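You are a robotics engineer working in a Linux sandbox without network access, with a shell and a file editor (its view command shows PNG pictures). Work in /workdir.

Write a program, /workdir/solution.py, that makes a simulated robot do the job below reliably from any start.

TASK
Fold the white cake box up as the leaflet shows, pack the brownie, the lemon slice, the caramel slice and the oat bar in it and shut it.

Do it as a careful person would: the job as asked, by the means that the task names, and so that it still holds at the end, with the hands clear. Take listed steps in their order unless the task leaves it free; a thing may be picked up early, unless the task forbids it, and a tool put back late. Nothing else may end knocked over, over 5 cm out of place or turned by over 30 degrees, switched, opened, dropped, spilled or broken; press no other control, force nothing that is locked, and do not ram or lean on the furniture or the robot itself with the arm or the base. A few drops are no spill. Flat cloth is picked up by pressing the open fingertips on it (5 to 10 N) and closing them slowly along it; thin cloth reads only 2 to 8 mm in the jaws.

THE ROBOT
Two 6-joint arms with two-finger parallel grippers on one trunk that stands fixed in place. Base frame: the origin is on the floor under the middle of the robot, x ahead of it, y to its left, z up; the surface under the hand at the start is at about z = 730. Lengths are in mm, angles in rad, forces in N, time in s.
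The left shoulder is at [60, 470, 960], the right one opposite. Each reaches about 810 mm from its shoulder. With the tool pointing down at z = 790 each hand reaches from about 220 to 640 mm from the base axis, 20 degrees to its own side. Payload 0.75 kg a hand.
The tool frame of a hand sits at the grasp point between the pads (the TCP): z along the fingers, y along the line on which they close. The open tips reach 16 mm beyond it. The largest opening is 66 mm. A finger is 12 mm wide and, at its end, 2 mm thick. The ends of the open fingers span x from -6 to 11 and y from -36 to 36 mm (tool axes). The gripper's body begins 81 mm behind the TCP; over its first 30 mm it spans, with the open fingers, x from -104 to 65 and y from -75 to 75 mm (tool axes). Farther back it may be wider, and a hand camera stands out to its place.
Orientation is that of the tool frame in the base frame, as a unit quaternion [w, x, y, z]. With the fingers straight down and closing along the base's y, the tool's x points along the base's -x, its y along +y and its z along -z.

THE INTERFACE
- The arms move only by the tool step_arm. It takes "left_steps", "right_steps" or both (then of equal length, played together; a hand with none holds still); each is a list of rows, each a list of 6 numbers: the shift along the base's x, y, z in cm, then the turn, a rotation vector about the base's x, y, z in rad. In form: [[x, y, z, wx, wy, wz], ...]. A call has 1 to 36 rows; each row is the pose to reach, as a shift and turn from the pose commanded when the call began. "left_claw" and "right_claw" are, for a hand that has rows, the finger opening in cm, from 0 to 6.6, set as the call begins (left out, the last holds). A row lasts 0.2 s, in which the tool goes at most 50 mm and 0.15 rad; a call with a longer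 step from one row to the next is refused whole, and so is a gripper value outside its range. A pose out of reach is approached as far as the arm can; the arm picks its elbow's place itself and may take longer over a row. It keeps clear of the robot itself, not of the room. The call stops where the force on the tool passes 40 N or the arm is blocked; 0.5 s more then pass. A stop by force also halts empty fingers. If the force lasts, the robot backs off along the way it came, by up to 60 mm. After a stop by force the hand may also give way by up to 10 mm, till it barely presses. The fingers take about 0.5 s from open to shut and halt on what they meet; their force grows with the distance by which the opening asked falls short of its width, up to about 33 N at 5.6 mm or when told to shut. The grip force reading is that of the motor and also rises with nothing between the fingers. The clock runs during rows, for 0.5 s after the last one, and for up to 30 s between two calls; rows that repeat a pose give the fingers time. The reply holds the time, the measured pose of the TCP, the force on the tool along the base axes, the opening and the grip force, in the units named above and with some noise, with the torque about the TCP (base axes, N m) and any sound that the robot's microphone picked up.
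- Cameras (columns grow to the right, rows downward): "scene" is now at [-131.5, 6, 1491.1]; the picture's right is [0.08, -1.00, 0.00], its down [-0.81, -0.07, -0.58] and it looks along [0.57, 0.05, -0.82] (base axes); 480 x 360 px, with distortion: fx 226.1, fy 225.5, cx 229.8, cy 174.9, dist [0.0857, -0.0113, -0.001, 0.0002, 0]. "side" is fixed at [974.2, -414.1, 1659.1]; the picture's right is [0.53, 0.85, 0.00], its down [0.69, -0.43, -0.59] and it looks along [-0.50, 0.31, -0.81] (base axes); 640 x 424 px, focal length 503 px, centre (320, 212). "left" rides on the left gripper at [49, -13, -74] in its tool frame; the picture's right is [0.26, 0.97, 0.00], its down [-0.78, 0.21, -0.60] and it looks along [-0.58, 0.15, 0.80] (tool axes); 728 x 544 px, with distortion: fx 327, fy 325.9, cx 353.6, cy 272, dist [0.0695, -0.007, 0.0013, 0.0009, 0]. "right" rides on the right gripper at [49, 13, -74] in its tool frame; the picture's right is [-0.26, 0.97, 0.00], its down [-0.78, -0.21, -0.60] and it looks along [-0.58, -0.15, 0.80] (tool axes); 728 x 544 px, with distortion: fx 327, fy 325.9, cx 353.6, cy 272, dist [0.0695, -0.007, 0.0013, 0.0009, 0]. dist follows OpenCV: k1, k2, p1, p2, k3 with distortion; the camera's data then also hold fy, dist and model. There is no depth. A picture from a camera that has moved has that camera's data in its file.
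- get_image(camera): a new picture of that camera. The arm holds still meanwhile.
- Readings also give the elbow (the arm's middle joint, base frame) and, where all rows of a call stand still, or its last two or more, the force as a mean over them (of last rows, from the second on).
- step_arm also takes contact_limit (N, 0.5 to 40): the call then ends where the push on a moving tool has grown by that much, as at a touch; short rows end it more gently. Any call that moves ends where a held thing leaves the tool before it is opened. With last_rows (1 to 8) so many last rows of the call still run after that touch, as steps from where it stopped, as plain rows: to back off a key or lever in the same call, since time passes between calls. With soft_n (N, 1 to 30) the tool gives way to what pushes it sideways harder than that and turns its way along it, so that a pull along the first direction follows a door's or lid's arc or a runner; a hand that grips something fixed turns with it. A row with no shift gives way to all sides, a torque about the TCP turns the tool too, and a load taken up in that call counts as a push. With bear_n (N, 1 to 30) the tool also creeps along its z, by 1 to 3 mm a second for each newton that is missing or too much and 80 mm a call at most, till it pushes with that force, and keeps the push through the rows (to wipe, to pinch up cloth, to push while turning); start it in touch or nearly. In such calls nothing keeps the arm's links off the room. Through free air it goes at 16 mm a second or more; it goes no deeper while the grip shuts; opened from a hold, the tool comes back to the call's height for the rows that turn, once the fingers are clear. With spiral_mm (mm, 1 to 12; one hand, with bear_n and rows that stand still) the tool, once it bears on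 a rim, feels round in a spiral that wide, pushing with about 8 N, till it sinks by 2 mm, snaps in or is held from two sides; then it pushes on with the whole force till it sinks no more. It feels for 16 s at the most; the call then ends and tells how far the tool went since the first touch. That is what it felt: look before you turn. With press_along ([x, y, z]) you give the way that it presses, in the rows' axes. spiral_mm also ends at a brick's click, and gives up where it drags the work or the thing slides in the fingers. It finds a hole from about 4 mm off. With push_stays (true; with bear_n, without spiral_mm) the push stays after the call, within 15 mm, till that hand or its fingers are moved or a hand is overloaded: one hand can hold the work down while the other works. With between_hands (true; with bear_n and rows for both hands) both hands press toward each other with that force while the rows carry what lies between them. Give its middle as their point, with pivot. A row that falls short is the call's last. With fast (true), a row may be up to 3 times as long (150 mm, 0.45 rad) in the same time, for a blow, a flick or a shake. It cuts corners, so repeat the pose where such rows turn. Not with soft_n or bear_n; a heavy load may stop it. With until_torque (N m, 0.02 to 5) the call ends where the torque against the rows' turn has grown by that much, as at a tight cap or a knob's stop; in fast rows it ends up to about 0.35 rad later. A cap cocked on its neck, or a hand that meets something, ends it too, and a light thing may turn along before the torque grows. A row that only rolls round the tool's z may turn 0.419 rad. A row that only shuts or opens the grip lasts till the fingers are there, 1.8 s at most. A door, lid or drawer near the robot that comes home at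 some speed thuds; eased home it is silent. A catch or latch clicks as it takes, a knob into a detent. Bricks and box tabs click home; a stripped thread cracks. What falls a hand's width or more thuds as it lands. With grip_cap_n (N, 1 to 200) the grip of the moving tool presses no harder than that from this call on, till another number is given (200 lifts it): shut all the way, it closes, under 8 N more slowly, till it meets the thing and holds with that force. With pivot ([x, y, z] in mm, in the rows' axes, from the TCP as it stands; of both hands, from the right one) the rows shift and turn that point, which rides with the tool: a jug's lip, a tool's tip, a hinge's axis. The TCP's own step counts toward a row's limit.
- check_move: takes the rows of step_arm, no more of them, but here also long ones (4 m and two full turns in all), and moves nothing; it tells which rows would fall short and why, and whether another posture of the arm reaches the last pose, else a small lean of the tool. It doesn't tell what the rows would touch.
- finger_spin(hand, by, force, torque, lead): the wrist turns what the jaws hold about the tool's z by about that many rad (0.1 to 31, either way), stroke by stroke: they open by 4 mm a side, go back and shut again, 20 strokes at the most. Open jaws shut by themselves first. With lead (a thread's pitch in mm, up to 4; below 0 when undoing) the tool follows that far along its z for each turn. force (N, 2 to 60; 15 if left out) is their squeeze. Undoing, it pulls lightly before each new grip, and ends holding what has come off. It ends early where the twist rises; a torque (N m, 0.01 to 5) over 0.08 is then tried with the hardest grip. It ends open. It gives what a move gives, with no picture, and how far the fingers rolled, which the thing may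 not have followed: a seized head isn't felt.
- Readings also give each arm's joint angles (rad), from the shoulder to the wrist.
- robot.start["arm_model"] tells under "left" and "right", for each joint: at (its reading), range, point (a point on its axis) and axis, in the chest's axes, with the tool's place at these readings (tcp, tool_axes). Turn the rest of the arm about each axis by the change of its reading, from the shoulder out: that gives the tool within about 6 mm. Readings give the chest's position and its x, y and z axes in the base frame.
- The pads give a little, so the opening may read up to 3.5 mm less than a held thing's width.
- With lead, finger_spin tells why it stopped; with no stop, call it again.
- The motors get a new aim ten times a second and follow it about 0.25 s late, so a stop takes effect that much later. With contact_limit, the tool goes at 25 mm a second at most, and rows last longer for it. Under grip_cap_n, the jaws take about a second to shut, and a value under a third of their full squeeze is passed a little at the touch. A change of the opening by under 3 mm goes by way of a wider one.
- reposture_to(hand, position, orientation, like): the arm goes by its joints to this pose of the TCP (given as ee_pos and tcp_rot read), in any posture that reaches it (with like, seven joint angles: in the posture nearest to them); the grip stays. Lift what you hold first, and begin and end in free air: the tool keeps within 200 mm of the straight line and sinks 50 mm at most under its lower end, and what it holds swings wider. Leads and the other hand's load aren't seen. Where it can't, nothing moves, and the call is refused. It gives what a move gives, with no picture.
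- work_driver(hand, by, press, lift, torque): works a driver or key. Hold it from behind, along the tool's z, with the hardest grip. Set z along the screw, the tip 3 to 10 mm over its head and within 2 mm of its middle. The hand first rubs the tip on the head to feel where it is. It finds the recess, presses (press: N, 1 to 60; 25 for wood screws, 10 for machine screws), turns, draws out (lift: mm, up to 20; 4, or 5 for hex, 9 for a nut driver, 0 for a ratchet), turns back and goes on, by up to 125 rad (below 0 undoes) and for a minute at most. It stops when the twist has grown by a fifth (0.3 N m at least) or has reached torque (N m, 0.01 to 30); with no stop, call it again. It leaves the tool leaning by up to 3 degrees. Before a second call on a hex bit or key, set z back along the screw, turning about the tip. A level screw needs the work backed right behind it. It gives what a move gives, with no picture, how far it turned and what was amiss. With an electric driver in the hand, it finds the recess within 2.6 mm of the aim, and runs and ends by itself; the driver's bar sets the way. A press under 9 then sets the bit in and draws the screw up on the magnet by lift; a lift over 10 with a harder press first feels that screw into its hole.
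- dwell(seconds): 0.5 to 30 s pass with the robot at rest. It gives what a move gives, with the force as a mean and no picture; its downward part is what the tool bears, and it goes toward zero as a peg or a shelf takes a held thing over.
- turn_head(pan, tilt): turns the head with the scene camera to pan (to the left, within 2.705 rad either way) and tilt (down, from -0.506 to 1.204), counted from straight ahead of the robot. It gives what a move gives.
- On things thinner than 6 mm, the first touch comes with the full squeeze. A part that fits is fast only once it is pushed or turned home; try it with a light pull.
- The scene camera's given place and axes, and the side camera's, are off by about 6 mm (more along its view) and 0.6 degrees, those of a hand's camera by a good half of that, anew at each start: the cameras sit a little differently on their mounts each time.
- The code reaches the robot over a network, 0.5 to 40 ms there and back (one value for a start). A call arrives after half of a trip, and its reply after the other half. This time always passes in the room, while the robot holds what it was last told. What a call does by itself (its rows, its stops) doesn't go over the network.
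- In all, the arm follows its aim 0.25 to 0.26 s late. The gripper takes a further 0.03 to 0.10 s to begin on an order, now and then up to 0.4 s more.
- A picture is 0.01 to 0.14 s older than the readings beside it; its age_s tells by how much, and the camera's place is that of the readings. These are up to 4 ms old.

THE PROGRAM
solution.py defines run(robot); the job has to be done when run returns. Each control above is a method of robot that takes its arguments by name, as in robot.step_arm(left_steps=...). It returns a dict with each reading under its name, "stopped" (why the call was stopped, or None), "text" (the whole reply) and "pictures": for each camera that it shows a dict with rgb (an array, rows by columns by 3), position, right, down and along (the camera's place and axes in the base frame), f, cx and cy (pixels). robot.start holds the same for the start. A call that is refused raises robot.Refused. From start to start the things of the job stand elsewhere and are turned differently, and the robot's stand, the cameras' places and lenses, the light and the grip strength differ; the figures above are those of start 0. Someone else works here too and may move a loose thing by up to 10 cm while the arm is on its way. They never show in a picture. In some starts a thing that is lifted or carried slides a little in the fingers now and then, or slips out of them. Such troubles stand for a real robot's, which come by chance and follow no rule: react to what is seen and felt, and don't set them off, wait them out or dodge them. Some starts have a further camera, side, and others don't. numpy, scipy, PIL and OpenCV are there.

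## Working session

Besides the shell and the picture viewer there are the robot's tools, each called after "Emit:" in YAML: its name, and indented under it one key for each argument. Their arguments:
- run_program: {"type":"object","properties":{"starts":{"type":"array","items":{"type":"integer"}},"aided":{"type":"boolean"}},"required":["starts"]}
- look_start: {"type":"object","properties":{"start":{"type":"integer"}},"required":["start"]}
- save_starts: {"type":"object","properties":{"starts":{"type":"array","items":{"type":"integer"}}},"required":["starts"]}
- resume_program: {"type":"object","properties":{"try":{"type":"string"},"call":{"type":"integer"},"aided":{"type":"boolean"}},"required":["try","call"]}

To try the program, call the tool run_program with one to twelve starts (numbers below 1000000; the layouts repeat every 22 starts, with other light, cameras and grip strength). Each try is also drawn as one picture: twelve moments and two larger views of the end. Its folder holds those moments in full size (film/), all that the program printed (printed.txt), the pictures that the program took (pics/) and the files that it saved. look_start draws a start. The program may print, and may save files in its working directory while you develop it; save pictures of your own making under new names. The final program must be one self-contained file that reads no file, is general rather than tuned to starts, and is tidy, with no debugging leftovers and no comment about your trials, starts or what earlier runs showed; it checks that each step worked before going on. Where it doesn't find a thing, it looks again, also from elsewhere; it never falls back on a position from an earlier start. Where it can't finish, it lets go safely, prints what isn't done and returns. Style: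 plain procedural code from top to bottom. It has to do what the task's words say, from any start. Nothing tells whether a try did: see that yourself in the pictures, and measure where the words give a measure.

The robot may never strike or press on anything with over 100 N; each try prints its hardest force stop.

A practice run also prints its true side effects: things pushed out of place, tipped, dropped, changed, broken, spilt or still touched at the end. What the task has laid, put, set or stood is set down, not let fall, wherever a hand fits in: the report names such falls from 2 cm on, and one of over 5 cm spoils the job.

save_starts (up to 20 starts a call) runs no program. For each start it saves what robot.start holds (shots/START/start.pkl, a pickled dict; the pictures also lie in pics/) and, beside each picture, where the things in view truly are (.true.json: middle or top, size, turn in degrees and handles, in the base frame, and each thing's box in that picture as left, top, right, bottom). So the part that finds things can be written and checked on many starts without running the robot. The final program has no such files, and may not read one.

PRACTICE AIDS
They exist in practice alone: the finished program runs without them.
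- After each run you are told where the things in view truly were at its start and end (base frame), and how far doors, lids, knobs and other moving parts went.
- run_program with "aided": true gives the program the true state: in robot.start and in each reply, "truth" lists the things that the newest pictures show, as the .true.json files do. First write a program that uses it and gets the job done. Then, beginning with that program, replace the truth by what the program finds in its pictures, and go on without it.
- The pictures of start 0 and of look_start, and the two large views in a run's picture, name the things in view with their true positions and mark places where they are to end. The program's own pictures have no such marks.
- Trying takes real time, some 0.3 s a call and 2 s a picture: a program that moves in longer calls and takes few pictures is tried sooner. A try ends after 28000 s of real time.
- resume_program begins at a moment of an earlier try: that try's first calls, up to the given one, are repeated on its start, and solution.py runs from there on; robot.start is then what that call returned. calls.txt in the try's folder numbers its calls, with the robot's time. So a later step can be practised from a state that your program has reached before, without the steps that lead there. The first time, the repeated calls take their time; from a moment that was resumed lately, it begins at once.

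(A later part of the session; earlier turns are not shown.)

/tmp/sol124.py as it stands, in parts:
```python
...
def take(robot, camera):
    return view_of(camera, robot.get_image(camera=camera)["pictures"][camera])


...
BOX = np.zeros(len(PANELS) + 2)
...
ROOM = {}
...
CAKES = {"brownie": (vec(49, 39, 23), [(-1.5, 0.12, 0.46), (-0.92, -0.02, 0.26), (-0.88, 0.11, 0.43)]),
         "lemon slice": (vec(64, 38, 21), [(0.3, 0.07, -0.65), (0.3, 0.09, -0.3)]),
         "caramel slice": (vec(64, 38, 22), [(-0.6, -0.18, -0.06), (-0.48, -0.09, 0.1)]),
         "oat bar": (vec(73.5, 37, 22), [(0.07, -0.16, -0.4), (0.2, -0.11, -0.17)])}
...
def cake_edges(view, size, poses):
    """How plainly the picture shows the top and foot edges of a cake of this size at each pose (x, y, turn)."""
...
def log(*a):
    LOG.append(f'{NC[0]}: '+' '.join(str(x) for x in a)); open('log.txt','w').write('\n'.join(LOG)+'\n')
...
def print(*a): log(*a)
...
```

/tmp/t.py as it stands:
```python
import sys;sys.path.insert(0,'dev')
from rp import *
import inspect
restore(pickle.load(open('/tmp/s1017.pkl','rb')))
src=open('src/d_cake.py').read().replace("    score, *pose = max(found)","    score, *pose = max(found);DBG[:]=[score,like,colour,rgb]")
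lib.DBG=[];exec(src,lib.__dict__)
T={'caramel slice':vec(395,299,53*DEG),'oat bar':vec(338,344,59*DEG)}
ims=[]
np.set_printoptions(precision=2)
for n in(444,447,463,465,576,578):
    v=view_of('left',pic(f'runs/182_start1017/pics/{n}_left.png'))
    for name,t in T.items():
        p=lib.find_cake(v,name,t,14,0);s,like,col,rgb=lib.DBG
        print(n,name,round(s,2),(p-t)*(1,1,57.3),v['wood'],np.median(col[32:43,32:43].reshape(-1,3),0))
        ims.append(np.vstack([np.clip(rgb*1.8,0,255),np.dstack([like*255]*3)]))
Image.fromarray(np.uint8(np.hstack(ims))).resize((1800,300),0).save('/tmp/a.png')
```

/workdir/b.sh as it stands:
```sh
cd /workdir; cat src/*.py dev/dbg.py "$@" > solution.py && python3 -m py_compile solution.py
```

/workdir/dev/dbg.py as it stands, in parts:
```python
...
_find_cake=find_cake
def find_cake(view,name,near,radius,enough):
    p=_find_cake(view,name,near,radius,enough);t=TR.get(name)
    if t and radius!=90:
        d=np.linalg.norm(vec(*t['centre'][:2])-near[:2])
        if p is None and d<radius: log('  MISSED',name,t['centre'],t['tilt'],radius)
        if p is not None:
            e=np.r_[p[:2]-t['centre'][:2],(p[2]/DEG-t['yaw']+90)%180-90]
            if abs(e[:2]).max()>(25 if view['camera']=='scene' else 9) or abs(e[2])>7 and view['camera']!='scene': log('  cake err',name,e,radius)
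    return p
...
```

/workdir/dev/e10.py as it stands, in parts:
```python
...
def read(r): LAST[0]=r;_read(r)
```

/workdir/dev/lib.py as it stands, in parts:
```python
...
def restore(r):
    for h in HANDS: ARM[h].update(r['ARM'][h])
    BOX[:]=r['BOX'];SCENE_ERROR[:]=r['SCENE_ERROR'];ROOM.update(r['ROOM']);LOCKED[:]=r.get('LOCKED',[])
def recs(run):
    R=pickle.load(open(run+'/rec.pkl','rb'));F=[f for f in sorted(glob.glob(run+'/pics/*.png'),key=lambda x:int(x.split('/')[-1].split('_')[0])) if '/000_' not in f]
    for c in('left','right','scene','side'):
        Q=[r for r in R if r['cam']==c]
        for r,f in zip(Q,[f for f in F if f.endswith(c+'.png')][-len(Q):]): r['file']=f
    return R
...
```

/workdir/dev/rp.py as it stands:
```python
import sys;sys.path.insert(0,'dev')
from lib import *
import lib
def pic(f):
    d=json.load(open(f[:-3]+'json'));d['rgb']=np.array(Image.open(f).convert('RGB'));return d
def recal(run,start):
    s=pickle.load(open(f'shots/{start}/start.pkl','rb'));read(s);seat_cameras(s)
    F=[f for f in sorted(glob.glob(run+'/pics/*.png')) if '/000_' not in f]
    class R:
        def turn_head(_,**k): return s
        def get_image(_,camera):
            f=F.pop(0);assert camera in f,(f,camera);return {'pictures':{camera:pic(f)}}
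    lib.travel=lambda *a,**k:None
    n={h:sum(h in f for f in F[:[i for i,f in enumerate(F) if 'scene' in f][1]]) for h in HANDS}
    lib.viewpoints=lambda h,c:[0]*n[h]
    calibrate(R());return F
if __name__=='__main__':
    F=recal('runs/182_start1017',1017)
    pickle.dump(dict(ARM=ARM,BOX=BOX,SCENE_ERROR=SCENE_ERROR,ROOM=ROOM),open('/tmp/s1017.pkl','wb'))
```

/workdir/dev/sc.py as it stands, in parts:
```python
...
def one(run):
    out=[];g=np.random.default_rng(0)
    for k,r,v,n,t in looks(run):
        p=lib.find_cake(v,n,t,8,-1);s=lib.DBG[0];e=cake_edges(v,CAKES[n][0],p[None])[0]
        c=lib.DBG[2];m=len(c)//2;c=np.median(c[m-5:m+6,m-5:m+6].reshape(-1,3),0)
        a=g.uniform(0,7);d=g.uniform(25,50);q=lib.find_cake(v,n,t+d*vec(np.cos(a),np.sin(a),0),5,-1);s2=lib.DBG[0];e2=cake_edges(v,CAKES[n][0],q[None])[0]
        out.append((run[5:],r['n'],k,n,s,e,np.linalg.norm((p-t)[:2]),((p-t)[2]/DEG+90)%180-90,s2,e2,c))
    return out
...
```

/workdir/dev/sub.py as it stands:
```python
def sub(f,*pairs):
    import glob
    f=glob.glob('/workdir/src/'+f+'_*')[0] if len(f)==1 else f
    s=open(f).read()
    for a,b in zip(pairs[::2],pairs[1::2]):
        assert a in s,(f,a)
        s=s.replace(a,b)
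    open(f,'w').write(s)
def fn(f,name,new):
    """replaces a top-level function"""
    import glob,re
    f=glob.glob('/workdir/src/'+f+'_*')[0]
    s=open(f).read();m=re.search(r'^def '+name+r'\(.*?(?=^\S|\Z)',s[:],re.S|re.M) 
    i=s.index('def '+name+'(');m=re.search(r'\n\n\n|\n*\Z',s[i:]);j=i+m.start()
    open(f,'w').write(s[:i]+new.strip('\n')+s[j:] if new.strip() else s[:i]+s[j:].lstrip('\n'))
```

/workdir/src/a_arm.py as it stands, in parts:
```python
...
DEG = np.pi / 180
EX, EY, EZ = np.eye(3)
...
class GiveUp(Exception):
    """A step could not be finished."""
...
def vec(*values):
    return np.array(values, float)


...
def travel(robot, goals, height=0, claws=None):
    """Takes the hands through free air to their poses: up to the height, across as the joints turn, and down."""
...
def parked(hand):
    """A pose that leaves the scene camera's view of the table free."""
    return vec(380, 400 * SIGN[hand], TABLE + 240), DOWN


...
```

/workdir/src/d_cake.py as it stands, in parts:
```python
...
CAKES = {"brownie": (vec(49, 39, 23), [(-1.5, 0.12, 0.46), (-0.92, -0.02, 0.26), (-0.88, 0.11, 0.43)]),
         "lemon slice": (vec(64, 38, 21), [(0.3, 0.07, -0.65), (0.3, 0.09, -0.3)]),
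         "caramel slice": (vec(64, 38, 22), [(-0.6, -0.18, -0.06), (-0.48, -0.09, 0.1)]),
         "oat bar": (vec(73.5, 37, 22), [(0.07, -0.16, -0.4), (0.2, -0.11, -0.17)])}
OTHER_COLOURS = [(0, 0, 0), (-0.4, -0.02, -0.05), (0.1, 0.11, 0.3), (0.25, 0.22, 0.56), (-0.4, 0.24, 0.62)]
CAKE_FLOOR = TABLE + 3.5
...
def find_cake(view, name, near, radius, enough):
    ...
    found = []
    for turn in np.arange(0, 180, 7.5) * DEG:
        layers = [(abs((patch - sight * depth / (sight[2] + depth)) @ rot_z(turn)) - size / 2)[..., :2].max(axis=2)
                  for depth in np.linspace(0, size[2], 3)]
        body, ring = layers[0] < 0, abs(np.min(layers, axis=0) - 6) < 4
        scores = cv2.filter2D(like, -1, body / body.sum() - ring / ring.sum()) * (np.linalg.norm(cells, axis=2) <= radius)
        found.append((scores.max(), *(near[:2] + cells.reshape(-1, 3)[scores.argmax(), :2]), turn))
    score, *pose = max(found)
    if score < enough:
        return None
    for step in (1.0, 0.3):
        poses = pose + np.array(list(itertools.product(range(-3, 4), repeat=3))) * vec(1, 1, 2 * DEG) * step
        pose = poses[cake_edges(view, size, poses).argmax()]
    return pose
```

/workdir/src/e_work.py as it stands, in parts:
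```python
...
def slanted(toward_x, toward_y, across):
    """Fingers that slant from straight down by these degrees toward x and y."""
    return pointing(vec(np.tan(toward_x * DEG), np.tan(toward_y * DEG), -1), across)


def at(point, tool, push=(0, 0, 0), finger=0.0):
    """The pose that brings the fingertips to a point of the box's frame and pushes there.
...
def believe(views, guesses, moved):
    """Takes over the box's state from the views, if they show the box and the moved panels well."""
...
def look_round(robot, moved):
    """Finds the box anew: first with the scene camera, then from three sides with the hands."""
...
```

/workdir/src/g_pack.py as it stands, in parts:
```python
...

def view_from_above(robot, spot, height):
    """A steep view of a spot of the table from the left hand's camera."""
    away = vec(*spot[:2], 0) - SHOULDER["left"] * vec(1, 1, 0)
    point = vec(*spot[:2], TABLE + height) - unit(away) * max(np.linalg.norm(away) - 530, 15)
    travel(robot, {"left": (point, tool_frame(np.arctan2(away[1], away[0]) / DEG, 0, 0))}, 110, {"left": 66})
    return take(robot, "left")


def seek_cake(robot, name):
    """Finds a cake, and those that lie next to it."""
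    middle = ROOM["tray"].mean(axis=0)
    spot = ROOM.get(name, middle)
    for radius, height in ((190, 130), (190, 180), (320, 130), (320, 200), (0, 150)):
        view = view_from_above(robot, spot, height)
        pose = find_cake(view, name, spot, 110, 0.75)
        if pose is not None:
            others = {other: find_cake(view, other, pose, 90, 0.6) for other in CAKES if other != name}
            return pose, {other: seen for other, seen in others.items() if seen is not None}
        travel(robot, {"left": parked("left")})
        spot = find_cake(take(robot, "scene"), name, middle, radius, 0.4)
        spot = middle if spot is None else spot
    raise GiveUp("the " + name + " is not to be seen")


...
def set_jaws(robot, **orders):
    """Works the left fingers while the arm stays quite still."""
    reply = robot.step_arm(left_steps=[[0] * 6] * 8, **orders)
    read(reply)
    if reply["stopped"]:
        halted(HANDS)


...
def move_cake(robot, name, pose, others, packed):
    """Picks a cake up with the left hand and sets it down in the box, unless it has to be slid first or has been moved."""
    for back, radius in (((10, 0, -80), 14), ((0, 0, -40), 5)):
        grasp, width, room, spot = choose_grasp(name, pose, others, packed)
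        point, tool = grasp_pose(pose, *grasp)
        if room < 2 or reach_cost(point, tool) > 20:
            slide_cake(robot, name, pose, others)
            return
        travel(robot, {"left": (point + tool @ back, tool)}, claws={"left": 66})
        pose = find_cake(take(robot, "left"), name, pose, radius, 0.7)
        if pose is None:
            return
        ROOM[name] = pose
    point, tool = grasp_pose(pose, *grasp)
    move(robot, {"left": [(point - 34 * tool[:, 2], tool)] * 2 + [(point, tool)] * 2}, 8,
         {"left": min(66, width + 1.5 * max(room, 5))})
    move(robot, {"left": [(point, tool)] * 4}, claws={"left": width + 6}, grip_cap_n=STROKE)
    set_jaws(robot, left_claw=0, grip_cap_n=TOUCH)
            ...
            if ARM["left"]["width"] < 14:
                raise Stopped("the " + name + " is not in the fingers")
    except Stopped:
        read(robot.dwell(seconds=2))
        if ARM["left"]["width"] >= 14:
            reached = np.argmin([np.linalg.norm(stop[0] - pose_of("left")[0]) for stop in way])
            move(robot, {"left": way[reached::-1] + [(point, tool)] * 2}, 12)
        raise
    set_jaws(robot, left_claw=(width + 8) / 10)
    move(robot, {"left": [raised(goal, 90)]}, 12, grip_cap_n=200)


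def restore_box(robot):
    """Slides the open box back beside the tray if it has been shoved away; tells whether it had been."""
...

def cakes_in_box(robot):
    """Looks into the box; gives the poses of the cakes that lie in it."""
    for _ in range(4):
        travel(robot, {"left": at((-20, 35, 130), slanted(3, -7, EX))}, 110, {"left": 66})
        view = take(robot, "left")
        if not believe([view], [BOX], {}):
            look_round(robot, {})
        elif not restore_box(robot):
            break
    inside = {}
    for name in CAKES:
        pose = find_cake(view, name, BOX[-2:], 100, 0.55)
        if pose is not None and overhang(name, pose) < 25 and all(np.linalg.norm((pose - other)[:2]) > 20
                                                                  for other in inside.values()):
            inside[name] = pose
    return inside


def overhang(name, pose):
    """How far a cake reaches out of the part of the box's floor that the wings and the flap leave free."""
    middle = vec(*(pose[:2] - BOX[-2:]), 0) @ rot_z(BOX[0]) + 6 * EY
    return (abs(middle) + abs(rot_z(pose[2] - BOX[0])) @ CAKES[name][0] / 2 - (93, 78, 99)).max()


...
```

```bash
cd /workdir && python3 - <<'P'
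import sys; sys.path.insert(0,'dev')
from sub import *
sub('d','[(0.3, 0.07, -0.65), (0.3, 0.09, -0.3)]','[(0.3, 0.07, -0.65), (0.3, 0.09, -0.3), (0.4, 0.12, -0.1)]',
'(-0.48, -0.09, 0.1)]','(-0.48, -0.09, 0.1), (-0.35, -0.01, 0.25)]',
'(0.2, -0.11, -0.17)]','(0.2, -0.11, -0.17), (0.3, -0.08, -0.05)]',
'OTHER_COLOURS = [(0, 0, 0), (-0.4, -0.02, -0.05),','OTHER_COLOURS = [(0, 0, 0), (0.25, 0.02, 0.06), (-0.4, -0.02, -0.05),',
'''def find_cake(view''','''def fit_cake(view, size, pose):
    """The pose next to this one at which a cake's edges show best."""
    for step in (1.0, 0.3):
        poses = pose + np.array(list(itertools.product(range(-3, 4), repeat=3))) * vec(1, 1, 2 * DEG) * step
        pose = poses[cake_edges(view, size, poses).argmax()]
    return pose


def find_cake(view''',
'''    if score < enough:
        return None
    for step in (1.0, 0.3):
        poses = pose + np.array(list(itertools.product(range(-3, 4), repeat=3))) * vec(1, 1, 2 * DEG) * step
        pose = poses[cake_edges(view, size, poses).argmax()]
    return pose
''','''    return fit_cake(view, size, pose) if score >= enough else None


def confirm_cake(view, name, pose, radius):
    """A cake's pose as a closer view shows it; None if it has gone. Where glare hides its colour, its edges tell."""
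    size, found = CAKES[name][0], find_cake(view, name, pose, radius, 0.7)
    if found is not None:
        return found
    found = fit_cake(view, size, pose)
    return found if cake_edges(view, size, found[None])[0] > 0.62 else None
''')
sub('g','pose = find_cake(take(robot, "left"), name, pose, radius, 0.7)','pose = confirm_cake(take(robot, "left"), name, pose, radius)',
'def view_from_above(robot, spot, height):','def view_from_above(robot, spot, height, roll):',
'away[0]) / DEG, 0, 0))}, 110','away[0]) / DEG, 0, roll))}, 110',
'for radius, height in ((190, 130), (190, 180), (320, 130), (320, 200), (0, 150)):','for radius, height, roll in ((190, 130, 0), (190, 180, 0), (190, 130, 70), (320, 130, -70), (320, 200, 0), (0, 150, 35)):',
'view_from_above(robot, spot, height)','view_from_above(robot, spot, height, roll)',
'''    set_jaws(robot, left_claw=(width + 8) / 10)
''','''    ROOM[name] = vec(*spot)
    set_jaws(robot, left_claw=(width + 8) / 10)
''')
fn('g','cakes_in_box','''
def view_into_box(robot, point, tool):
    """A view of the open box from the left hand, once the box lies in its place."""
    for _ in range(4):
        travel(robot, {"left": at(point, tool)}, 110, {"left": 66})
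        view = take(robot, "left")
        if not believe([view], [BOX], {}):
            look_round(robot, {})
        elif not restore_box(robot):
            break
    return view


def cakes_in_box(robot):
    """Gives the poses of the cakes in the box; it looks a second time if one that was put there doesn't show."""
    inside = {}
    for eye in (((-20, 35, 130), slanted(3, -7, EX)), ((-10, 0, 130), slanted(10, -12, EY))):
        view = view_into_box(robot, *eye)
        for name in CAKES:
            pose = find_cake(view, name, BOX[-2:], 100, 0.55)
            if pose is not None and overhang(name, pose) < 25 and all(np.linalg.norm((pose - other)[:2]) > 20
                                                                      for other in inside.values()):
                inside.setdefault(name, pose)
        if all(name in inside or np.linalg.norm(ROOM[name][:2] - BOX[-2:]) > 100 for name in CAKES):
            break
    return inside
''')
sub('dev/sc.py','''        a=g.uniform''','''        wide=lib.find_cake(v,n,t+(30,20,0),110,-1);assert k[0]=='c' or np.linalg.norm((wide-p)[:2])<8 or print('WIDE',run,r['n'],n,wide-p) is None
        a=g.uniform''','q=lib.find_cake(v,n,t+d*vec(np.cos(a),np.sin(a),0),5,-1);','q=p+d*vec(np.cos(a),np.sin(a),0);lib.find_cake(v,n,q,5,-1);q=fit_cake(v,CAKES[n][0],q);')
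P
sed -i "s/print(n,name,round(s,2),/print(n,name,round(s,2),cake_edges(v,CAKES[name][0],fit_cake(v,CAKES[name][0],t+(3.3,-.3,0))[None]),/; s/444,447,463,465,576,578/442,444,463,576,578/" /tmp/t.py; python3 /tmp/t.py; time python3 dev/sc.py
```

```text
442 caramel slice 0.98 [0.85] [ 4.7 -1.   0.7] [83.35 72.21 52.27] [-0.5  -0.17 -0.05]
442 oat bar 0.79 [0.7] [ 7. -3.  3.] [83.35 72.21 52.27] [ 0.26 -0.09 -0.09]
444 caramel slice 0.86 [0.85] [ 3.6 -2.1  0.7] [89.29 77.2  57.57] [-0.28  0.03  0.31]
444 oat bar 0.55 [0.76] [ 1.1 -1.3 -1.6] [89.29 77.2  57.57] [ 0.26 -0.07 -0.05]
463 caramel slice 0.95 [0.89] [ 3.4 -1.9  0.1] [80.88 69.66 51.18] [-0.5  -0.14  0.01]
463 oat bar 0.77 [0.8] [ 3.3 -3.3 -0.4] [80.88 69.66 51.18] [ 0.3  -0.06 -0.01]
576 caramel slice 0.92 [0.85] [ 3.4 -0.3 -0.5] [79.8  69.16 50.33] [-0.58 -0.17 -0.05]
576 oat bar 0.94 [0.83] [ 3.3 -0.3  0.4] [79.8  69.16 50.33] [ 0.15 -0.17 -0.48]
578 caramel slice 0.94 [0.9] [ 3.4 -1.6  0.3] [79.89 68.72 50.47] [-0.5  -0.13  0.01]
578 oat bar 0.78 [0.8] [ 3.6 -3.  -1. ] [79.89 68.72 50.47] [ 0.3  -0.05  0.01]
WIDE runs/180_start281 452 brownie [-7.7 -3.   1.3]
box bro 93 score [0.67 0.8  0.92] edge [0.6  0.73 0.85] err [ 3.55 10.1 ] [ 2.4 83.8] moved [0.   0.26 0.31] [0.37 0.53 0.71]
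box lem 88 score [0.91 0.94 0.98] edge [0.82 0.9  0.94] err [3.45 8.54] [0.4 1.6] moved [0.06 0.27 0.34] [0.4  0.51 0.66]
box car 88 score [0.91 0.95 0.98] edge [0.71 0.83 0.9 ] err [ 3.58 10.15] [0.6 2. ] moved [0.21 0.35 0.4 ] [0.35 0.47 0.67]
box oat 81 score [0.84 0.85 0.87] edge [0.69 0.72 0.81] err [3.45 9.21] [0.8 3. ] moved [0.27 0.3  0.37] [0.3  0.45 0.7 ]
above bro 35 score [0.9  0.95 0.98] edge [0.78 0.81 0.87] err [ 4.04 10.91] [1.2 4.3] moved [0.14 0.18 0.21] [0.34 0.41 0.51]
above lem 42 score [0.91 0.98 0.99] edge [0.83 0.86 0.94] err [5.09 9.87] [0.4 1.7] moved [0.04 0.29 0.3 ] [0.33 0.46 0.48]
above car 37 score [0.95 0.96 0.98] edge [0.84 0.85 0.89] err [4.96 9.65] [0.5 1.6] moved [0.14 0.28 0.35] [0.42 0.5  0.63]
above oat 42 score [0.88 0.89 0.91] edge [0.64 0.7  0.79] err [3.71 8.94] [0.45 2.2 ] moved [0.33 0.41 0.43] [0.32 0.41 0.55]
c1 bro 35 score [0.9  0.96 0.98] edge [0.79 0.85 0.88] err [ 4.28 10.16] [0.9 3. ] moved [0.15 0.34 0.42] [0.33 0.42 0.47]
c1 lem 42 score [0.77 0.97 0.99] edge [0.7  0.84 0.91] err [5.33 9.33] [0.4 1.3] moved [0.28 0.44 0.53] [0.3  0.36 0.47]
c1 car 37 score [0.91 0.95 0.97] edge [0.84 0.87 0.9 ] err [4.88 9.85] [0.5 2.2] moved [0.33 0.46 0.48] [0.33 0.41 0.56]
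c1 oat 41 score [0.85 0.89 0.91] edge [0.66 0.7  0.75] err [3.8  8.98] [0.8 2.6] moved [0.3  0.36 0.52] [0.33 0.44 0.46]
c2 bro 35 score [0.58 0.92 0.96] edge [0.48 0.85 0.89] err [ 4.51 10.  ] [ 0.6 23. ] moved [0.   0.1  0.21] [0.34 0.39 0.42]
c2 lem 41 score [0.87 0.96 0.98] edge [0.79 0.81 0.9 ] err [5.33 9.22] [0.4 1.3] moved [0.27 0.36 0.4 ] [0.35 0.39 0.48]
c2 car 37 score [0.74 0.92 0.96] edge [0.68 0.88 0.92] err [4.61 9.18] [0.5 1.9] moved [0.26 0.37 0.42] [0.35 0.44 0.5 ]
c2 oat 41 score [0.68 0.87 0.9 ] edge [0.6  0.66 0.73] err [3.68 9.81] [1.  4.1] moved [0.1  0.33 0.53] [0.27 0.37 0.47]
('176_start264', 461, 'c2', 'brownie') [  0.58   0.48   7.07 -23.  ] [-1.54  0.18  0.47]
('176_start268', 402, 'box', 'brownie') [0.71 0.92 5.54 3.5 ] [-1.01  0.    0.32]
('176_start268', 419, 'box', 'brownie') [ 0.69  0.64  6.04 22.5 ] [-1.    0.    0.32]
('180_start281', 452, 'box', 'brownie') [  0.7    0.62   3.36 -69.4 ] [-1.16  0.01  0.35]
('180_start290', 434, 'c2', 'oat bar') [ 0.68  0.6   4.69 -0.1 ] [ 0.03 -0.16 -0.47]
('180_start296', 405, 'box', 'brownie') [0.67 0.83 9.5  2.4 ] [-0.9   0.02  0.35]
real	2m24.622s
user	4m44.697s
sys	0m0.958s
```

```bash
cd /workdir && sed -i 's/found\[None\])\[0\] > 0.62/found[None])[0] > 0.64/' src/d_cake.py && cat > /tmp/t2.py <<'P'
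import sys;sys.path.insert(0,'dev')
from sc import *
S={n:[] for n in CAKES}
for run in sorted(sum((glob.glob(f'runs/{n}_*') for n in(169,176,180)),[])):
    R=recs(run);L=open(run+'/log.txt').read().splitlines();m=min(int(l.split(':')[0]) for l in L if 'move_cake' in l)
    r=[r for r in R if r['cam']=='scene' and r['n']<m][-1];restore(r);v=vw(r)
    for n in CAKES:
        if n not in r['truth']: print(run,n,'hidden');continue
        for rad in(190,320):
            p=lib.find_cake(v,n,ROOM['tray'].mean(0),rad,0);e=np.linalg.norm(p[:2]-r['truth'][n]['centre'][:2])
            if e>22: print(run,n,rad,round(e),round(lib.DBG[0],2))
        S[n].append(lib.DBG[0])
print({n:np.percentile(s,(0,10,50)).round(2).tolist() for n,s in S.items()})
P
python3 /tmp/t2.py; ./b.sh; python3 dev/fake.py 2 5 10 2>&1 | tail; grep -n -i "stop" runs/182_start1021/calls.txt; cat runs/182_start1021/printed.txt
```

```text
runs/169_start245 oat bar 320 272 0.85
runs/176_start264 oat bar 320 259 0.84
runs/176_start268 oat bar 320 371 0.88
runs/180_start286 oat bar 320 264 0.86
runs/180_start289 oat bar 320 276 0.89
{'brownie': [0.88, 0.89, 0.95], 'lemon slice': [0.94, 0.96, 0.97], 'caramel slice': [0.74, 0.79, 0.96], 'oat bar': [0.63, 0.7, 0.84]}
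left pitch rise<fold_walls 1.01 10
gap sweep<fold_panel -28.77 10
right roll push_ear<fold_ears 2.86 10
right reach prise<fold_front 572.6 10
right reach look<fold_front 577.04 10
gap lock_front<fold_front -9.45 10
left reach move_cake<pack 591.29 5
left reach set_jaws<move_cake 585.72 5
left reach view_into_box<cakes_in_box 593.96 5
left reach hold<hold_front 572.56 10
The box is folded, packed and shut.
```

View /workdir/runs/182_start1021/film.png

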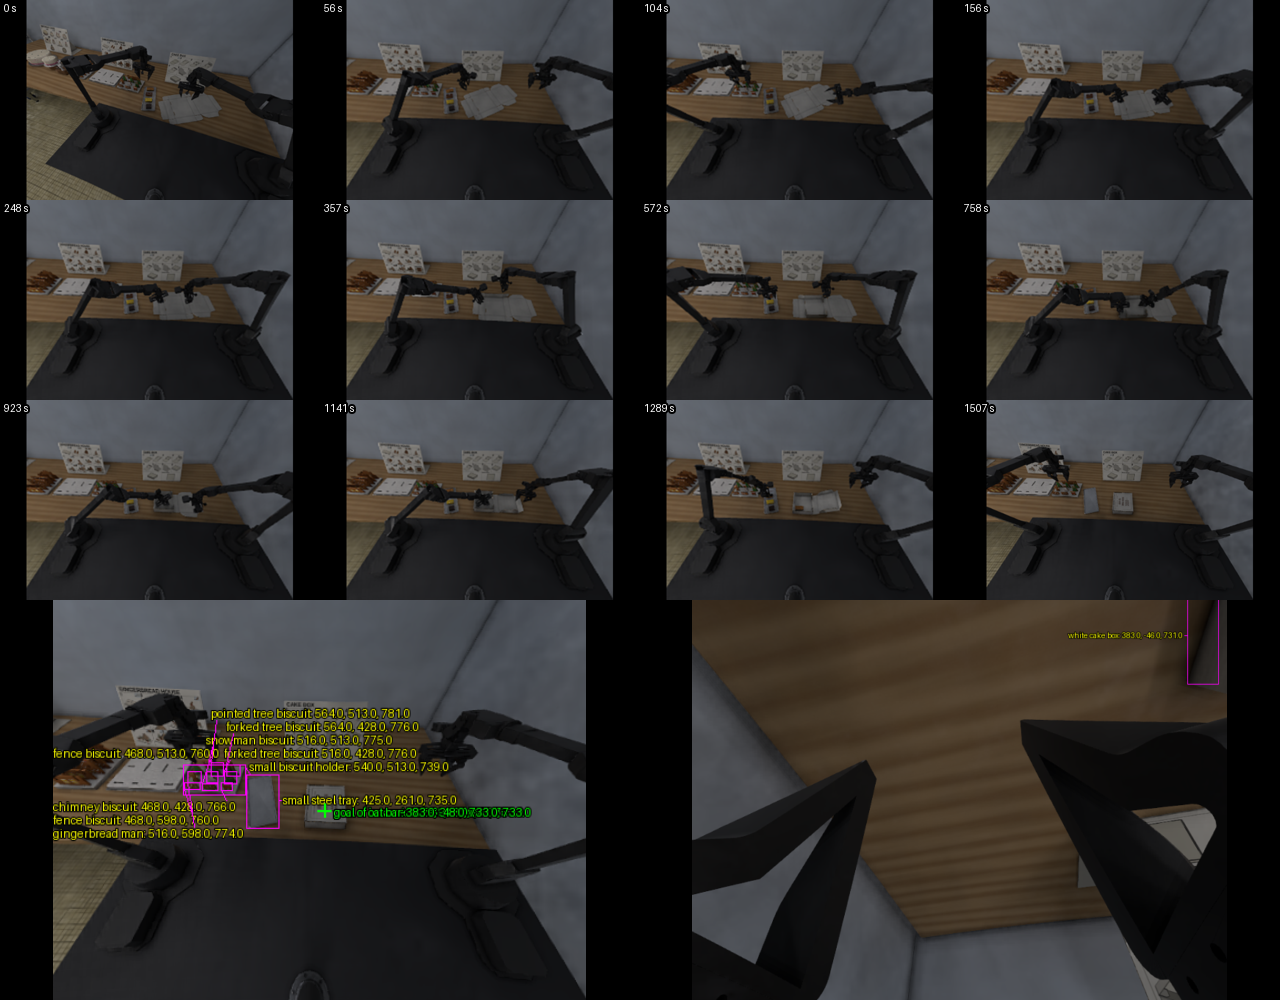

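```bash
cd /workdir && python3 - <<'P'
import sys; sys.path.insert(0,'dev')
from sub import *
fn('g','seek_cake','''
def seek_cake(robot, name):
    """Finds a cake and those next to it: where it was last seen, or else between the tray and the box."""
    spot, tray = ROOM[name], ROOM["tray"].mean(axis=0)
    for height, roll, onward in ((130, 0, 0), (180, 0, 0.5), (130, 35, 0), (130, -70, 0.9), (200, 0, 0), (150, 70, 0)):
        view = view_from_above(robot, spot, height, roll)
        pose = find_cake(view, name, spot, 110, 0.75)
        if pose is not None:
            others = {other: find_cake(view, other, pose, 90, 0.6) for other in CAKES if other != name}
            return pose, {other: seen for other, seen in others.items() if seen is not None}
        travel(robot, {"left": parked("left")})
        middle = tray + onward * (BOX[-2:] - tray)
        spot = find_cake(take(robot, "scene"), name, middle, 190, 0.4)
        spot = middle if spot is None else spot
    raise GiveUp("the " + name + " is not to be seen")
''')
P
./b.sh; python3 dev/fake.py 5 2>&1 | tail -3
```

```text
left reach set_jaws<move_cake 585.72 5
left reach view_into_box<cakes_in_box 593.96 5
left reach hold<hold_front 572.56 5
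```

Emit:
run_program:
  starts: [1017,313,319,321,323,324,325,326,331,332,333,336]
  aided: true

```text
start 1017: the program ran to its end; ended at 1258 s after 437 calls; force stops 0; side effects: none; picture: runs/184_start1017/film.png
truly, at the start (base frame, mm): white cake box middle [353.0, -62.0, 731.0], turned 163.0 degrees; brownie middle [521.0, 229.0, 746.0], turned 60.0 degrees; white cake box inside top [353.0, -63.0, 733.0], turned 163.0 degrees; lemon slice middle [457.0, 262.0, 744.0], turned 55.0 degrees; caramel slice middle [395.0, 299.0, 745.0], turned 53.0 degrees; oat bar middle [338.0, 344.0, 745.0], turned 59.0 degrees; small steel tray middle [428.0, 284.0, 735.0], turned 57.0 degrees; white cake box front wall middle [387.0, 45.0, 731.0], turned to -0.0 degrees (shut 90.0, open 0.0); chimney biscuit middle [418.0, 478.0, 766.0], turned -90.0 degrees; white cake box wall top middle [396.0, 73.0, 731.0], turned to -0.0 degrees (shut 90.0, open 0.0); white cake box right side middle [232.0, -23.0, 731.0], turned to 0.0 degrees (shut 90.0, open 0.0); white cake box inner wall middle [404.0, 100.0, 731.0], turned to -0.0 degrees (shut 90.0, open 0.0); forked tree biscuit middle [466.0, 478.0, 776.0], turned -90.0 degrees; white cake box right front ear middle [266.0, 84.0, 731.0], turned to -0.0 degrees (shut 90.0, open 0.0); white cake box left side middle [475.0, -100.0, 731.0], turned to 0.0 degrees (shut 90.0, open 0.0); white cake box back wall middle [320.0, -169.0, 731.0], turned to -0.0 degrees (shut 90.0, open 0.0)
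truly, at the end (base frame, mm): white cake box middle [378.0, -41.0, 731.0], turned 179.0 degrees; brownie middle [327.0, 2.0, 745.0], turned -90.0 degrees; white cake box inside top [378.0, -43.0, 733.0], turned 179.0 degrees; lemon slice middle [328.0, -79.0, 743.0], turned -91.0 degrees; caramel slice middle [382.0, -5.0, 744.0], turned -90.0 degrees; oat bar middle [433.0, -11.0, 744.0], turned -90.0 degrees; chimney biscuit middle [418.0, 478.0, 766.0], turned -90.0 degrees; forked tree biscuit middle [466.0, 478.0, 776.0], turned -90.0 degrees; forked tree biscuit middle [514.0, 478.0, 776.0], turned -90.0 degrees; snowman biscuit middle [466.0, 563.0, 775.0], turned -90.0 degrees; fence biscuit middle [418.0, 563.0, 760.0], turned -90.0 degrees; small steel tray middle [428.0, 284.0, 735.0], turned 57.0 degrees; pointed tree biscuit middle [514.0, 563.0, 781.0], turned -90.0 degrees; small biscuit holder middle [490.0, 563.0, 739.0], turned -90.0 degrees; ridge biscuit middle [562.0, 563.0, 766.0], turned -90.0 degrees; gingerbread man middle [466.0, 648.0, 774.0], turned -90.0 degrees
truly, parts that move: white cake box front wall turns from 90 (shut) to 0 (open) degrees: -0 at the start, -0.1 to 90.6 on the way, 89.4 at the end; white cake box wall top turns from 90 (shut) to 0 (open) degrees: -0 at the start, -0.2 to 92.4 on the way, 90.8 at the end; white cake box right side turns from 90 (shut) to 0 (open) degrees: 0 at the start, 0 to 147.9 on the way, 89.6 at the end; white cake box inner wall turns from 90 (shut) to 0 (open) degrees: -0 at the start, -0 to 133.2 on the way, 88.4 at the end; white cake box right front ear turns from 90 (shut) to 0 (open) degrees: -0 at the start, -27.8 to 146.6 on the way, 89.6 at the end; white cake box left side turns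 from 90 (shut) to 0 (open) degrees: 0 at the start, 0 to 149 on the way, 89.5 at the end; white cake box back wall turns from 90 (shut) to 0 (open) degrees: -0 at the start, -1.1 to 90.6 on the way, 89.9 at the end; white cake box left lid wing turns from 90 (shut) to 0 (open) degrees: 0 at the start, 0 to 171.2 on the way, 90.9 at the end

start 313: the program ran to its end; ended at 1312 s after 458 calls; force stops 0; side effects: none; picture: runs/184_start313/film.png
truly, at the start (base frame, mm): white cake box middle [353.0, -62.0, 731.0], turned 163.0 degrees; brownie middle [521.0, 229.0, 746.0], turned 60.0 degrees; white cake box inside top [353.0, -63.0, 733.0], turned 163.0 degrees; lemon slice middle [457.0, 262.0, 744.0], turned 55.0 degrees; caramel slice middle [395.0, 299.0, 745.0], turned 53.0 degrees; oat bar middle [338.0, 344.0, 745.0], turned 59.0 degrees; chimney biscuit middle [418.0, 478.0, 766.0], turned -90.0 degrees; white cake box front wall middle [387.0, 45.0, 731.0], turned to -0.0 degrees (shut 90.0, open 0.0); forked tree biscuit middle [466.0, 478.0, 776.0], turned -90.0 degrees; white cake box wall top middle [396.0, 73.0, 731.0], turned to -0.0 degrees (shut 90.0, open 0.0); small steel tray middle [428.0, 284.0, 735.0], turned 57.0 degrees; white cake box inner wall middle [404.0, 100.0, 731.0], turned to -0.0 degrees (shut 90.0, open 0.0); white cake box right front ear middle [266.0, 84.0, 731.0], turned to -0.0 degrees (shut 90.0, open 0.0); white cake box right side middle [232.0, -23.0, 731.0], turned to 0.0 degrees (shut 90.0, open 0.0); forked tree biscuit middle [514.0, 478.0, 776.0], turned -90.0 degrees; white cake box left front ear middle [508.0, 8.0, 731.0], turned to -0.0 degrees (shut 90.0, open 0.0)
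truly, at the end (base frame, mm): white cake box middle [379.0, -44.0, 731.0], turned 180.0 degrees; brownie middle [328.0, 0.0, 745.0], turned -90.0 degrees; white cake box inside top [379.0, -45.0, 733.0], turned 180.0 degrees; lemon slice middle [328.0, -82.0, 743.0], turned -90.0 degrees; caramel slice middle [382.0, -7.0, 744.0], turned -90.0 degrees; oat bar middle [434.0, -14.0, 744.0], turned -90.0 degrees; chimney biscuit middle [418.0, 478.0, 766.0], turned -90.0 degrees; forked tree biscuit middle [466.0, 478.0, 776.0], turned -90.0 degrees; forked tree biscuit middle [514.0, 478.0, 776.0], turned -90.0 degrees; snowman biscuit middle [466.0, 563.0, 775.0], turned -90.0 degrees; fence biscuit middle [418.0, 563.0, 760.0], turned -90.0 degrees; small steel tray middle [428.0, 284.0, 735.0], turned 57.0 degrees; pointed tree biscuit middle [514.0, 563.0, 781.0], turned -90.0 degrees; small biscuit holder middle [490.0, 563.0, 739.0], turned -90.0 degrees; ridge biscuit middle [562.0, 563.0, 766.0], turned -90.0 degrees; white cake box back wall middle [378.0, -130.0, 757.0], turned to 89.8 degrees (shut 90.0, open 0.0)
truly, parts that move: white cake box front wall turns from 90 (shut) to 0 (open) degrees: -0 at the start, -0.2 to 90.6 on the way, 89.4 at the end; white cake box wall top turns from 90 (shut) to 0 (open) degrees: -0 at the start, -0.9 to 92.7 on the way, 91.1 at the end; white cake box inner wall turns from 90 (shut) to 0 (open) degrees: -0 at the start, -0 to 129.6 on the way, 88.1 at the end; white cake box right front ear turns from 90 (shut) to 0 (open) degrees: -0 at the start, -27.8 to 146.4 on the way, 89.6 at the end; white cake box right side turns from 90 (shut) to 0 (open) degrees: 0 at the start, 0 to 148.1 on the way, 89.5 at the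 end; white cake box left front ear turns from 90 (shut) to 0 (open) degrees: -0 at the start, -29.9 to 147.5 on the way, 89.6 at the end; white cake box left lid wing turns from 90 (shut) to 0 (open) degrees: 0 at the start, 0 to 172 on the way, 90.3 at the end; white cake box lid flap turns from 90 (shut) to 0 (open) degrees: 0 at the start, 0 to 116.4 on the way, 87.9 at the end

start 319: the program ran to its end; ended at 1307 s after 462 calls; force stops 0; side effects: none; picture: runs/184_start319/film.png
truly, at the start (base frame, mm): white cake box middle [416.0, 4.0, 731.0], turned 170.0 degrees; brownie middle [530.0, 255.0, 746.0], turned 85.0 degrees; white cake box inside top [415.0, 2.0, 733.0], turned 170.0 degrees; lemon slice middle [457.0, 259.0, 744.0], turned 80.0 degrees; caramel slice middle [386.0, 267.0, 745.0], turned 78.0 degrees; oat bar middle [316.0, 285.0, 745.0], turned 84.0 degrees; chimney biscuit middle [468.0, 428.0, 766.0], turned -90.0 degrees; fence biscuit middle [468.0, 513.0, 760.0], turned -90.0 degrees; forked tree biscuit middle [516.0, 428.0, 776.0], turned -90.0 degrees; snowman biscuit middle [516.0, 513.0, 775.0], turned -90.0 degrees; white cake box right side middle [291.0, 27.0, 731.0], turned to 0.0 degrees (shut 90.0, open 0.0); white cake box back wall middle [396.0, -107.0, 731.0], turned to -0.0 degrees (shut 90.0, open 0.0); white cake box right back ear middle [271.0, -83.0, 731.0], turned to 0.0 degrees (shut 90.0, open 0.0); forked tree biscuit middle [564.0, 428.0, 776.0], turned -90.0 degrees; fence biscuit middle [468.0, 598.0, 760.0], turned -90.0 degrees; pointed tree biscuit middle [564.0, 513.0, 781.0], turned -90.0 degrees
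truly, at the end (base frame, mm): white cake box middle [377.0, -44.0, 731.0], turned 180.0 degrees; brownie middle [326.0, -2.0, 745.0], turned 90.0 degrees; white cake box inside top [377.0, -46.0, 733.0], turned 180.0 degrees; lemon slice middle [326.0, -85.0, 743.0], turned 89.0 degrees; caramel slice middle [381.0, -9.0, 744.0], turned 90.0 degrees; oat bar middle [379.0, -81.0, 744.0], turned 90.0 degrees; chimney biscuit middle [468.0, 428.0, 766.0], turned -90.0 degrees; forked tree biscuit middle [516.0, 428.0, 776.0], turned -90.0 degrees; fence biscuit middle [468.0, 513.0, 760.0], turned -90.0 degrees; snowman biscuit middle [516.0, 513.0, 775.0], turned -90.0 degrees; forked tree biscuit middle [564.0, 428.0, 776.0], turned -90.0 degrees; small steel tray middle [422.0, 267.0, 735.0], turned 82.0 degrees; pointed tree biscuit middle [564.0, 513.0, 781.0], turned -90.0 degrees; fence biscuit middle [468.0, 598.0, 760.0], turned -90.0 degrees; small biscuit holder middle [540.0, 513.0, 739.0], turned -90.0 degrees; gingerbread man middle [516.0, 598.0, 774.0], turned -90.0 degrees
truly, parts that move: white cake box right side turns from 90 (shut) to 0 (open) degrees: 0 at the start, 0 to 147.2 on the way, 89.6 at the end; white cake box back wall turns from 90 (shut) to 0 (open) degrees: -0 at the start, -0.9 to 90.5 on the way, 88.1 at the end; white cake box right back ear turns from 90 (shut) to 0 (open) degrees: 0 at the start, -26.7 to 153.4 on the way, 89.5 at the end; white cake box front wall turns from 90 (shut) to 0 (open) degrees: -0 at the start, -0.2 to 90.6 on the way, 89.5 at the end; white cake box lid flap turns from 90 (shut) to 0 (open) degrees: 0 at the start, 0 to 116.5 on the way, 85.6 at the end; white cake box inner wall turns from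 90 (shut) to 0 (open) degrees: -0 at the start, -0 to 131.7 on the way, 86.4 at the end; white cake box wall top turns from 90 (shut) to 0 (open) degrees: -0 at the start, -0.7 to 94.8 on the way, 92.8 at the end; white cake box right front ear turns from 90 (shut) to 0 (open) degrees: 0 at the start, -26.3 to 150.7 on the way, 89.6 at the end

start 321: the program ran to its end; ended at 1215 s after 427 calls; force stops 0; side effects: none; picture: runs/184_start321/film.png
truly, at the start (base frame, mm): white cake box middle [426.0, -54.0, 731.0], turned -171.0 degrees; brownie middle [276.0, 260.0, 746.0], turned -93.0 degrees; white cake box inside top [426.0, -56.0, 733.0], turned -171.0 degrees; lemon slice middle [348.0, 259.0, 744.0], turned -98.0 degrees; caramel slice middle [420.0, 253.0, 745.0], turned -100.0 degrees; oat bar middle [491.0, 239.0, 745.0], turned -94.0 degrees; chimney biscuit middle [468.0, 478.0, 766.0], turned -90.0 degrees; forked tree biscuit middle [516.0, 478.0, 776.0], turned -90.0 degrees; small steel tray middle [383.0, 252.0, 735.0], turned -96.0 degrees; forked tree biscuit middle [564.0, 478.0, 776.0], turned -90.0 degrees; white cake box right side middle [300.0, -75.0, 731.0], turned to 0.0 degrees (shut 90.0, open 0.0); white cake box right front ear middle [282.0, 36.0, 731.0], turned to -0.0 degrees (shut 90.0, open 0.0); snowman biscuit middle [516.0, 563.0, 775.0], turned -90.0 degrees; fence biscuit middle [468.0, 563.0, 760.0], turned -90.0 degrees; white cake box right back ear middle [319.0, -185.0, 731.0], turned to 0.0 degrees (shut 90.0, open 0.0); pointed tree biscuit middle [564.0, 563.0, 781.0], turned -90.0 degrees
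truly, at the end (base frame, mm): white cake box middle [384.0, -46.0, 731.0], turned 180.0 degrees; brownie middle [440.0, 0.0, 745.0], turned -90.0 degrees; lemon slice middle [387.0, -13.0, 743.0], turned -90.0 degrees; caramel slice middle [386.0, -83.0, 744.0], turned -90.0 degrees; oat bar middle [333.0, -14.0, 744.0], turned -91.0 degrees; chimney biscuit middle [468.0, 478.0, 766.0], turned -90.0 degrees; forked tree biscuit middle [516.0, 478.0, 776.0], turned -90.0 degrees; fence biscuit middle [468.0, 563.0, 760.0], turned -90.0 degrees; forked tree biscuit middle [564.0, 478.0, 776.0], turned -90.0 degrees; snowman biscuit middle [516.0, 563.0, 775.0], turned -90.0 degrees; small steel tray middle [383.0, 252.0, 735.0], turned -96.0 degrees; pointed tree biscuit middle [564.0, 563.0, 781.0], turned -90.0 degrees; white cake box back wall middle [384.0, -134.0, 757.0], turned to 87.6 degrees (shut 90.0, open 0.0); small biscuit holder middle [540.0, 563.0, 739.0], turned -90.0 degrees; white cake box left back ear middle [457.0, -129.0, 757.0], turned to 89.5 degrees (shut 90.0, open 0.0); white cake box right back ear middle [311.0, -129.0, 757.0], turned to 89.5 degrees (shut 90.0, open 0.0)
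truly, parts that move: white cake box right side turns from 90 (shut) to 0 (open) degrees: 0 at the start, 0 to 148.2 on the way, 89.6 at the end; white cake box right front ear turns from 90 (shut) to 0 (open) degrees: -0 at the start, -27.9 to 151.4 on the way, 89.6 at the end; white cake box right back ear turns from 90 (shut) to 0 (open) degrees: 0 at the start, -28.3 to 150.3 on the way, 89.5 at the end; white cake box lid flap turns from 90 (shut) to 0 (open) degrees: 0 at the start, 0 to 114.2 on the way, 85.4 at the end; white cake box right lid wing turns from 90 (shut) to 0 (open) degrees: 0 at the start, 0 to 161.5 on the way, 90.6 at the end; white cake box lid turns from 90 (shut) to 0 (open) degrees: 0 at the start, -1.9 to 94.3 on the way, 94.3 at the end; white cake box inner wall turns from 90 (shut) to 0 (open) degrees: -0 at the start, -0 to 134.8 on the way, 86.5 at the end; white cake box wall top turns from 90 (shut) to 0 (open) degrees: -0 at the start, -0.4 to 94.8 on the way, 92.7 at the end

start 323: the program ran to its end; ended at 1206 s after 420 calls; force stops 0; side effects: none; picture: runs/184_start323/film.png
truly, at the start (base frame, mm): white cake box middle [396.0, -79.0, 731.0], turned 161.0 degrees; brownie middle [269.0, 283.0, 746.0], turned -95.0 degrees; white cake box inside top [395.0, -80.0, 733.0], turned 161.0 degrees; lemon slice middle [341.0, 281.0, 744.0], turned -100.0 degrees; caramel slice middle [413.0, 273.0, 745.0], turned -102.0 degrees; oat bar middle [483.0, 257.0, 745.0], turned -96.0 degrees; small steel tray middle [377.0, 273.0, 735.0], turned -98.0 degrees; chimney biscuit middle [468.0, 478.0, 766.0], turned -90.0 degrees; white cake box right side middle [276.0, -37.0, 731.0], turned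 to 0.0 degrees (shut 90.0, open 0.0); white cake box right front ear middle [312.0, 69.0, 731.0], turned to -0.0 degrees (shut 90.0, open 0.0); forked tree biscuit middle [516.0, 478.0, 776.0], turned -90.0 degrees; white cake box front wall middle [432.0, 27.0, 731.0], turned to -0.0 degrees (shut 90.0, open 0.0); white cake box right back ear middle [239.0, -143.0, 731.0], turned to 0.0 degrees (shut 90.0, open 0.0); white cake box wall top middle [442.0, 55.0, 731.0], turned to -0.0 degrees (shut 90.0, open 0.0); white cake box inner wall middle [451.0, 82.0, 731.0], turned to -0.0 degrees (shut 90.0, open 0.0); forked tree biscuit middle [564.0, 478.0, 776.0], turned -90.0 degrees
truly, at the end (base frame, mm): white cake box middle [381.0, -48.0, 731.0], turned 179.0 degrees; brownie middle [436.0, -3.0, 745.0], turned -90.0 degrees; white cake box inside top [381.0, -50.0, 733.0], turned 179.0 degrees; lemon slice middle [382.0, -12.0, 743.0], turned -90.0 degrees; caramel slice middle [383.0, -90.0, 744.0], turned -90.0 degrees; oat bar middle [330.0, -18.0, 744.0], turned -91.0 degrees; chimney biscuit middle [468.0, 478.0, 766.0], turned -90.0 degrees; forked tree biscuit middle [516.0, 478.0, 776.0], turned -90.0 degrees; small steel tray middle [377.0, 273.0, 735.0], turned -98.0 degrees; forked tree biscuit middle [564.0, 478.0, 776.0], turned -90.0 degrees; fence biscuit middle [468.0, 563.0, 760.0], turned -90.0 degrees; snowman biscuit middle [516.0, 563.0, 775.0], turned -90.0 degrees; pointed tree biscuit middle [564.0, 563.0, 781.0], turned -90.0 degrees; white cake box back wall middle [380.0, -135.0, 757.0], turned to 87.6 degrees (shut 90.0, open 0.0); small biscuit holder middle [540.0, 563.0, 739.0], turned -90.0 degrees; white cake box left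 back ear middle [453.0, -132.0, 757.0], turned to 89.4 degrees (shut 90.0, open 0.0)
truly, parts that move: white cake box right side turns from 90 (shut) to 0 (open) degrees: 0 at the start, 0 to 148.4 on the way, 89.6 at the end; white cake box right front ear turns from 90 (shut) to 0 (open) degrees: -0 at the start, -28.7 to 152 on the way, 89.6 at the end; white cake box front wall turns from 90 (shut) to 0 (open) degrees: -0 at the start, -0.2 to 90.5 on the way, 89.5 at the end; white cake box right back ear turns from 90 (shut) to 0 (open) degrees: 0 at the start, -29.2 to 151.3 on the way, 89.4 at the end; white cake box wall top turns from 90 (shut) to 0 (open) degrees: -0 at the start, -0.3 to 94.9 on the way, 92.7 at the end; white cake box inner wall turns from 90 (shut) to 0 (open) degrees: -0 at the start, -0 to 135.1 on the way, 86.5 at the end; white cake box left lid wing turns from 90 (shut) to 0 (open) degrees: 0 at the start, 0 to 167.5 on the way, 89.5 at the end; white cake box lid flap turns from 90 (shut) to 0 (open) degrees: 0 at the start, 0 to 117.2 on the way, 85.6 at the end

start 324: the program ran to its end; ended at 1277 s after 439 calls; force stops 0; side effects: none; picture: runs/184_start324/film.png
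truly, at the start (base frame, mm): white cake box middle [351.0, -55.0, 731.0], turned 166.0 degrees; brownie middle [683.0, 221.0, 746.0], turned 96.0 degrees; white cake box inside top [351.0, -57.0, 733.0], turned 166.0 degrees; lemon slice middle [611.0, 210.0, 744.0], turned 91.0 degrees; caramel slice middle [540.0, 204.0, 745.0], turned 89.0 degrees; oat bar middle [467.0, 206.0, 745.0], turned 95.0 degrees; chimney biscuit middle [468.0, 428.0, 766.0], turned -90.0 degrees; forked tree biscuit middle [516.0, 428.0, 776.0], turned -90.0 degrees; white cake box inner wall middle [393.0, 110.0, 731.0], turned to -0.0 degrees (shut 90.0, open 0.0); white cake box wall top middle [386.0, 82.0, 731.0], turned to -0.0 degrees (shut 90.0, open 0.0); white cake box right side middle [228.0, -24.0, 731.0], turned to 0.0 degrees (shut 90.0, open 0.0); small steel tray middle [575.0, 211.0, 735.0], turned 93.0 degrees; forked tree biscuit middle [564.0, 428.0, 776.0], turned -90.0 degrees; white cake box front wall middle [379.0, 54.0, 731.0], turned to -0.0 degrees (shut 90.0, open 0.0); white cake box back wall middle [324.0, -164.0, 731.0], turned to -0.0 degrees (shut 90.0, open 0.0); white cake box right back ear middle [201.0, -132.0, 731.0], turned to 0.0 degrees (shut 90.0, open 0.0)
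truly, at the end (base frame, mm): white cake box middle [384.0, -38.0, 731.0], turned -179.0 degrees; brownie middle [389.0, -93.0, 745.0], turned 1.0 degrees; white cake box inside top [384.0, -40.0, 733.0], turned -179.0 degrees; lemon slice middle [331.0, -2.0, 743.0], turned 91.0 degrees; caramel slice middle [382.0, -1.0, 744.0], turned 92.0 degrees; oat bar middle [437.0, -6.0, 744.0], turned 91.0 degrees; chimney biscuit middle [468.0, 428.0, 766.0], turned -90.0 degrees; forked tree biscuit middle [516.0, 428.0, 776.0], turned -90.0 degrees; fence biscuit middle [468.0, 513.0, 760.0], turned -90.0 degrees; snowman biscuit middle [516.0, 513.0, 775.0], turned -90.0 degrees; forked tree biscuit middle [564.0, 428.0, 776.0], turned -90.0 degrees; pointed tree biscuit middle [564.0, 513.0, 781.0], turned -90.0 degrees; fence biscuit middle [468.0, 598.0, 760.0], turned -90.0 degrees; small biscuit holder middle [540.0, 513.0, 739.0], turned -90.0 degrees; gingerbread man middle [516.0, 598.0, 774.0], turned -90.0 degrees; white cake box back wall middle [386.0, -125.0, 757.0], turned to 90.0 degrees (shut 90.0, open 0.0)
truly, parts that move: white cake box inner wall turns from 90 (shut) to 0 (open) degrees: -0 at the start, -0 to 128.6 on the way, 89 at the end; white cake box wall top turns from 90 (shut) to 0 (open) degrees: -0 at the start, -1 to 92.2 on the way, 90.2 at the end; white cake box right side turns from 90 (shut) to 0 (open) degrees: 0 at the start, 0 to 148 on the way, 89.5 at the end; white cake box front wall turns from 90 (shut) to 0 (open) degrees: -0 at the start, -0.5 to 90.6 on the way, 89.4 at the end; white cake box back wall turns from 90 (shut) to 0 (open) degrees: -0 at the start, -1.6 to 90.5 on the way, 90 at the end; white cake box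 right back ear turns from 90 (shut) to 0 (open) degrees: 0 at the start, -27.8 to 148.5 on the way, 89.6 at the end; white cake box left lid wing turns from 90 (shut) to 0 (open) degrees: 0 at the start, 0 to 168.2 on the way, 89.4 at the end; white cake box lid flap turns from 90 (shut) to 0 (open) degrees: 0 at the start, 0 to 114.4 on the way, 88.1 at the end

start 325: the program ran to its end; ended at 1252 s after 445 calls; force stops 0; side effects: none; picture: runs/184_start325/film.png
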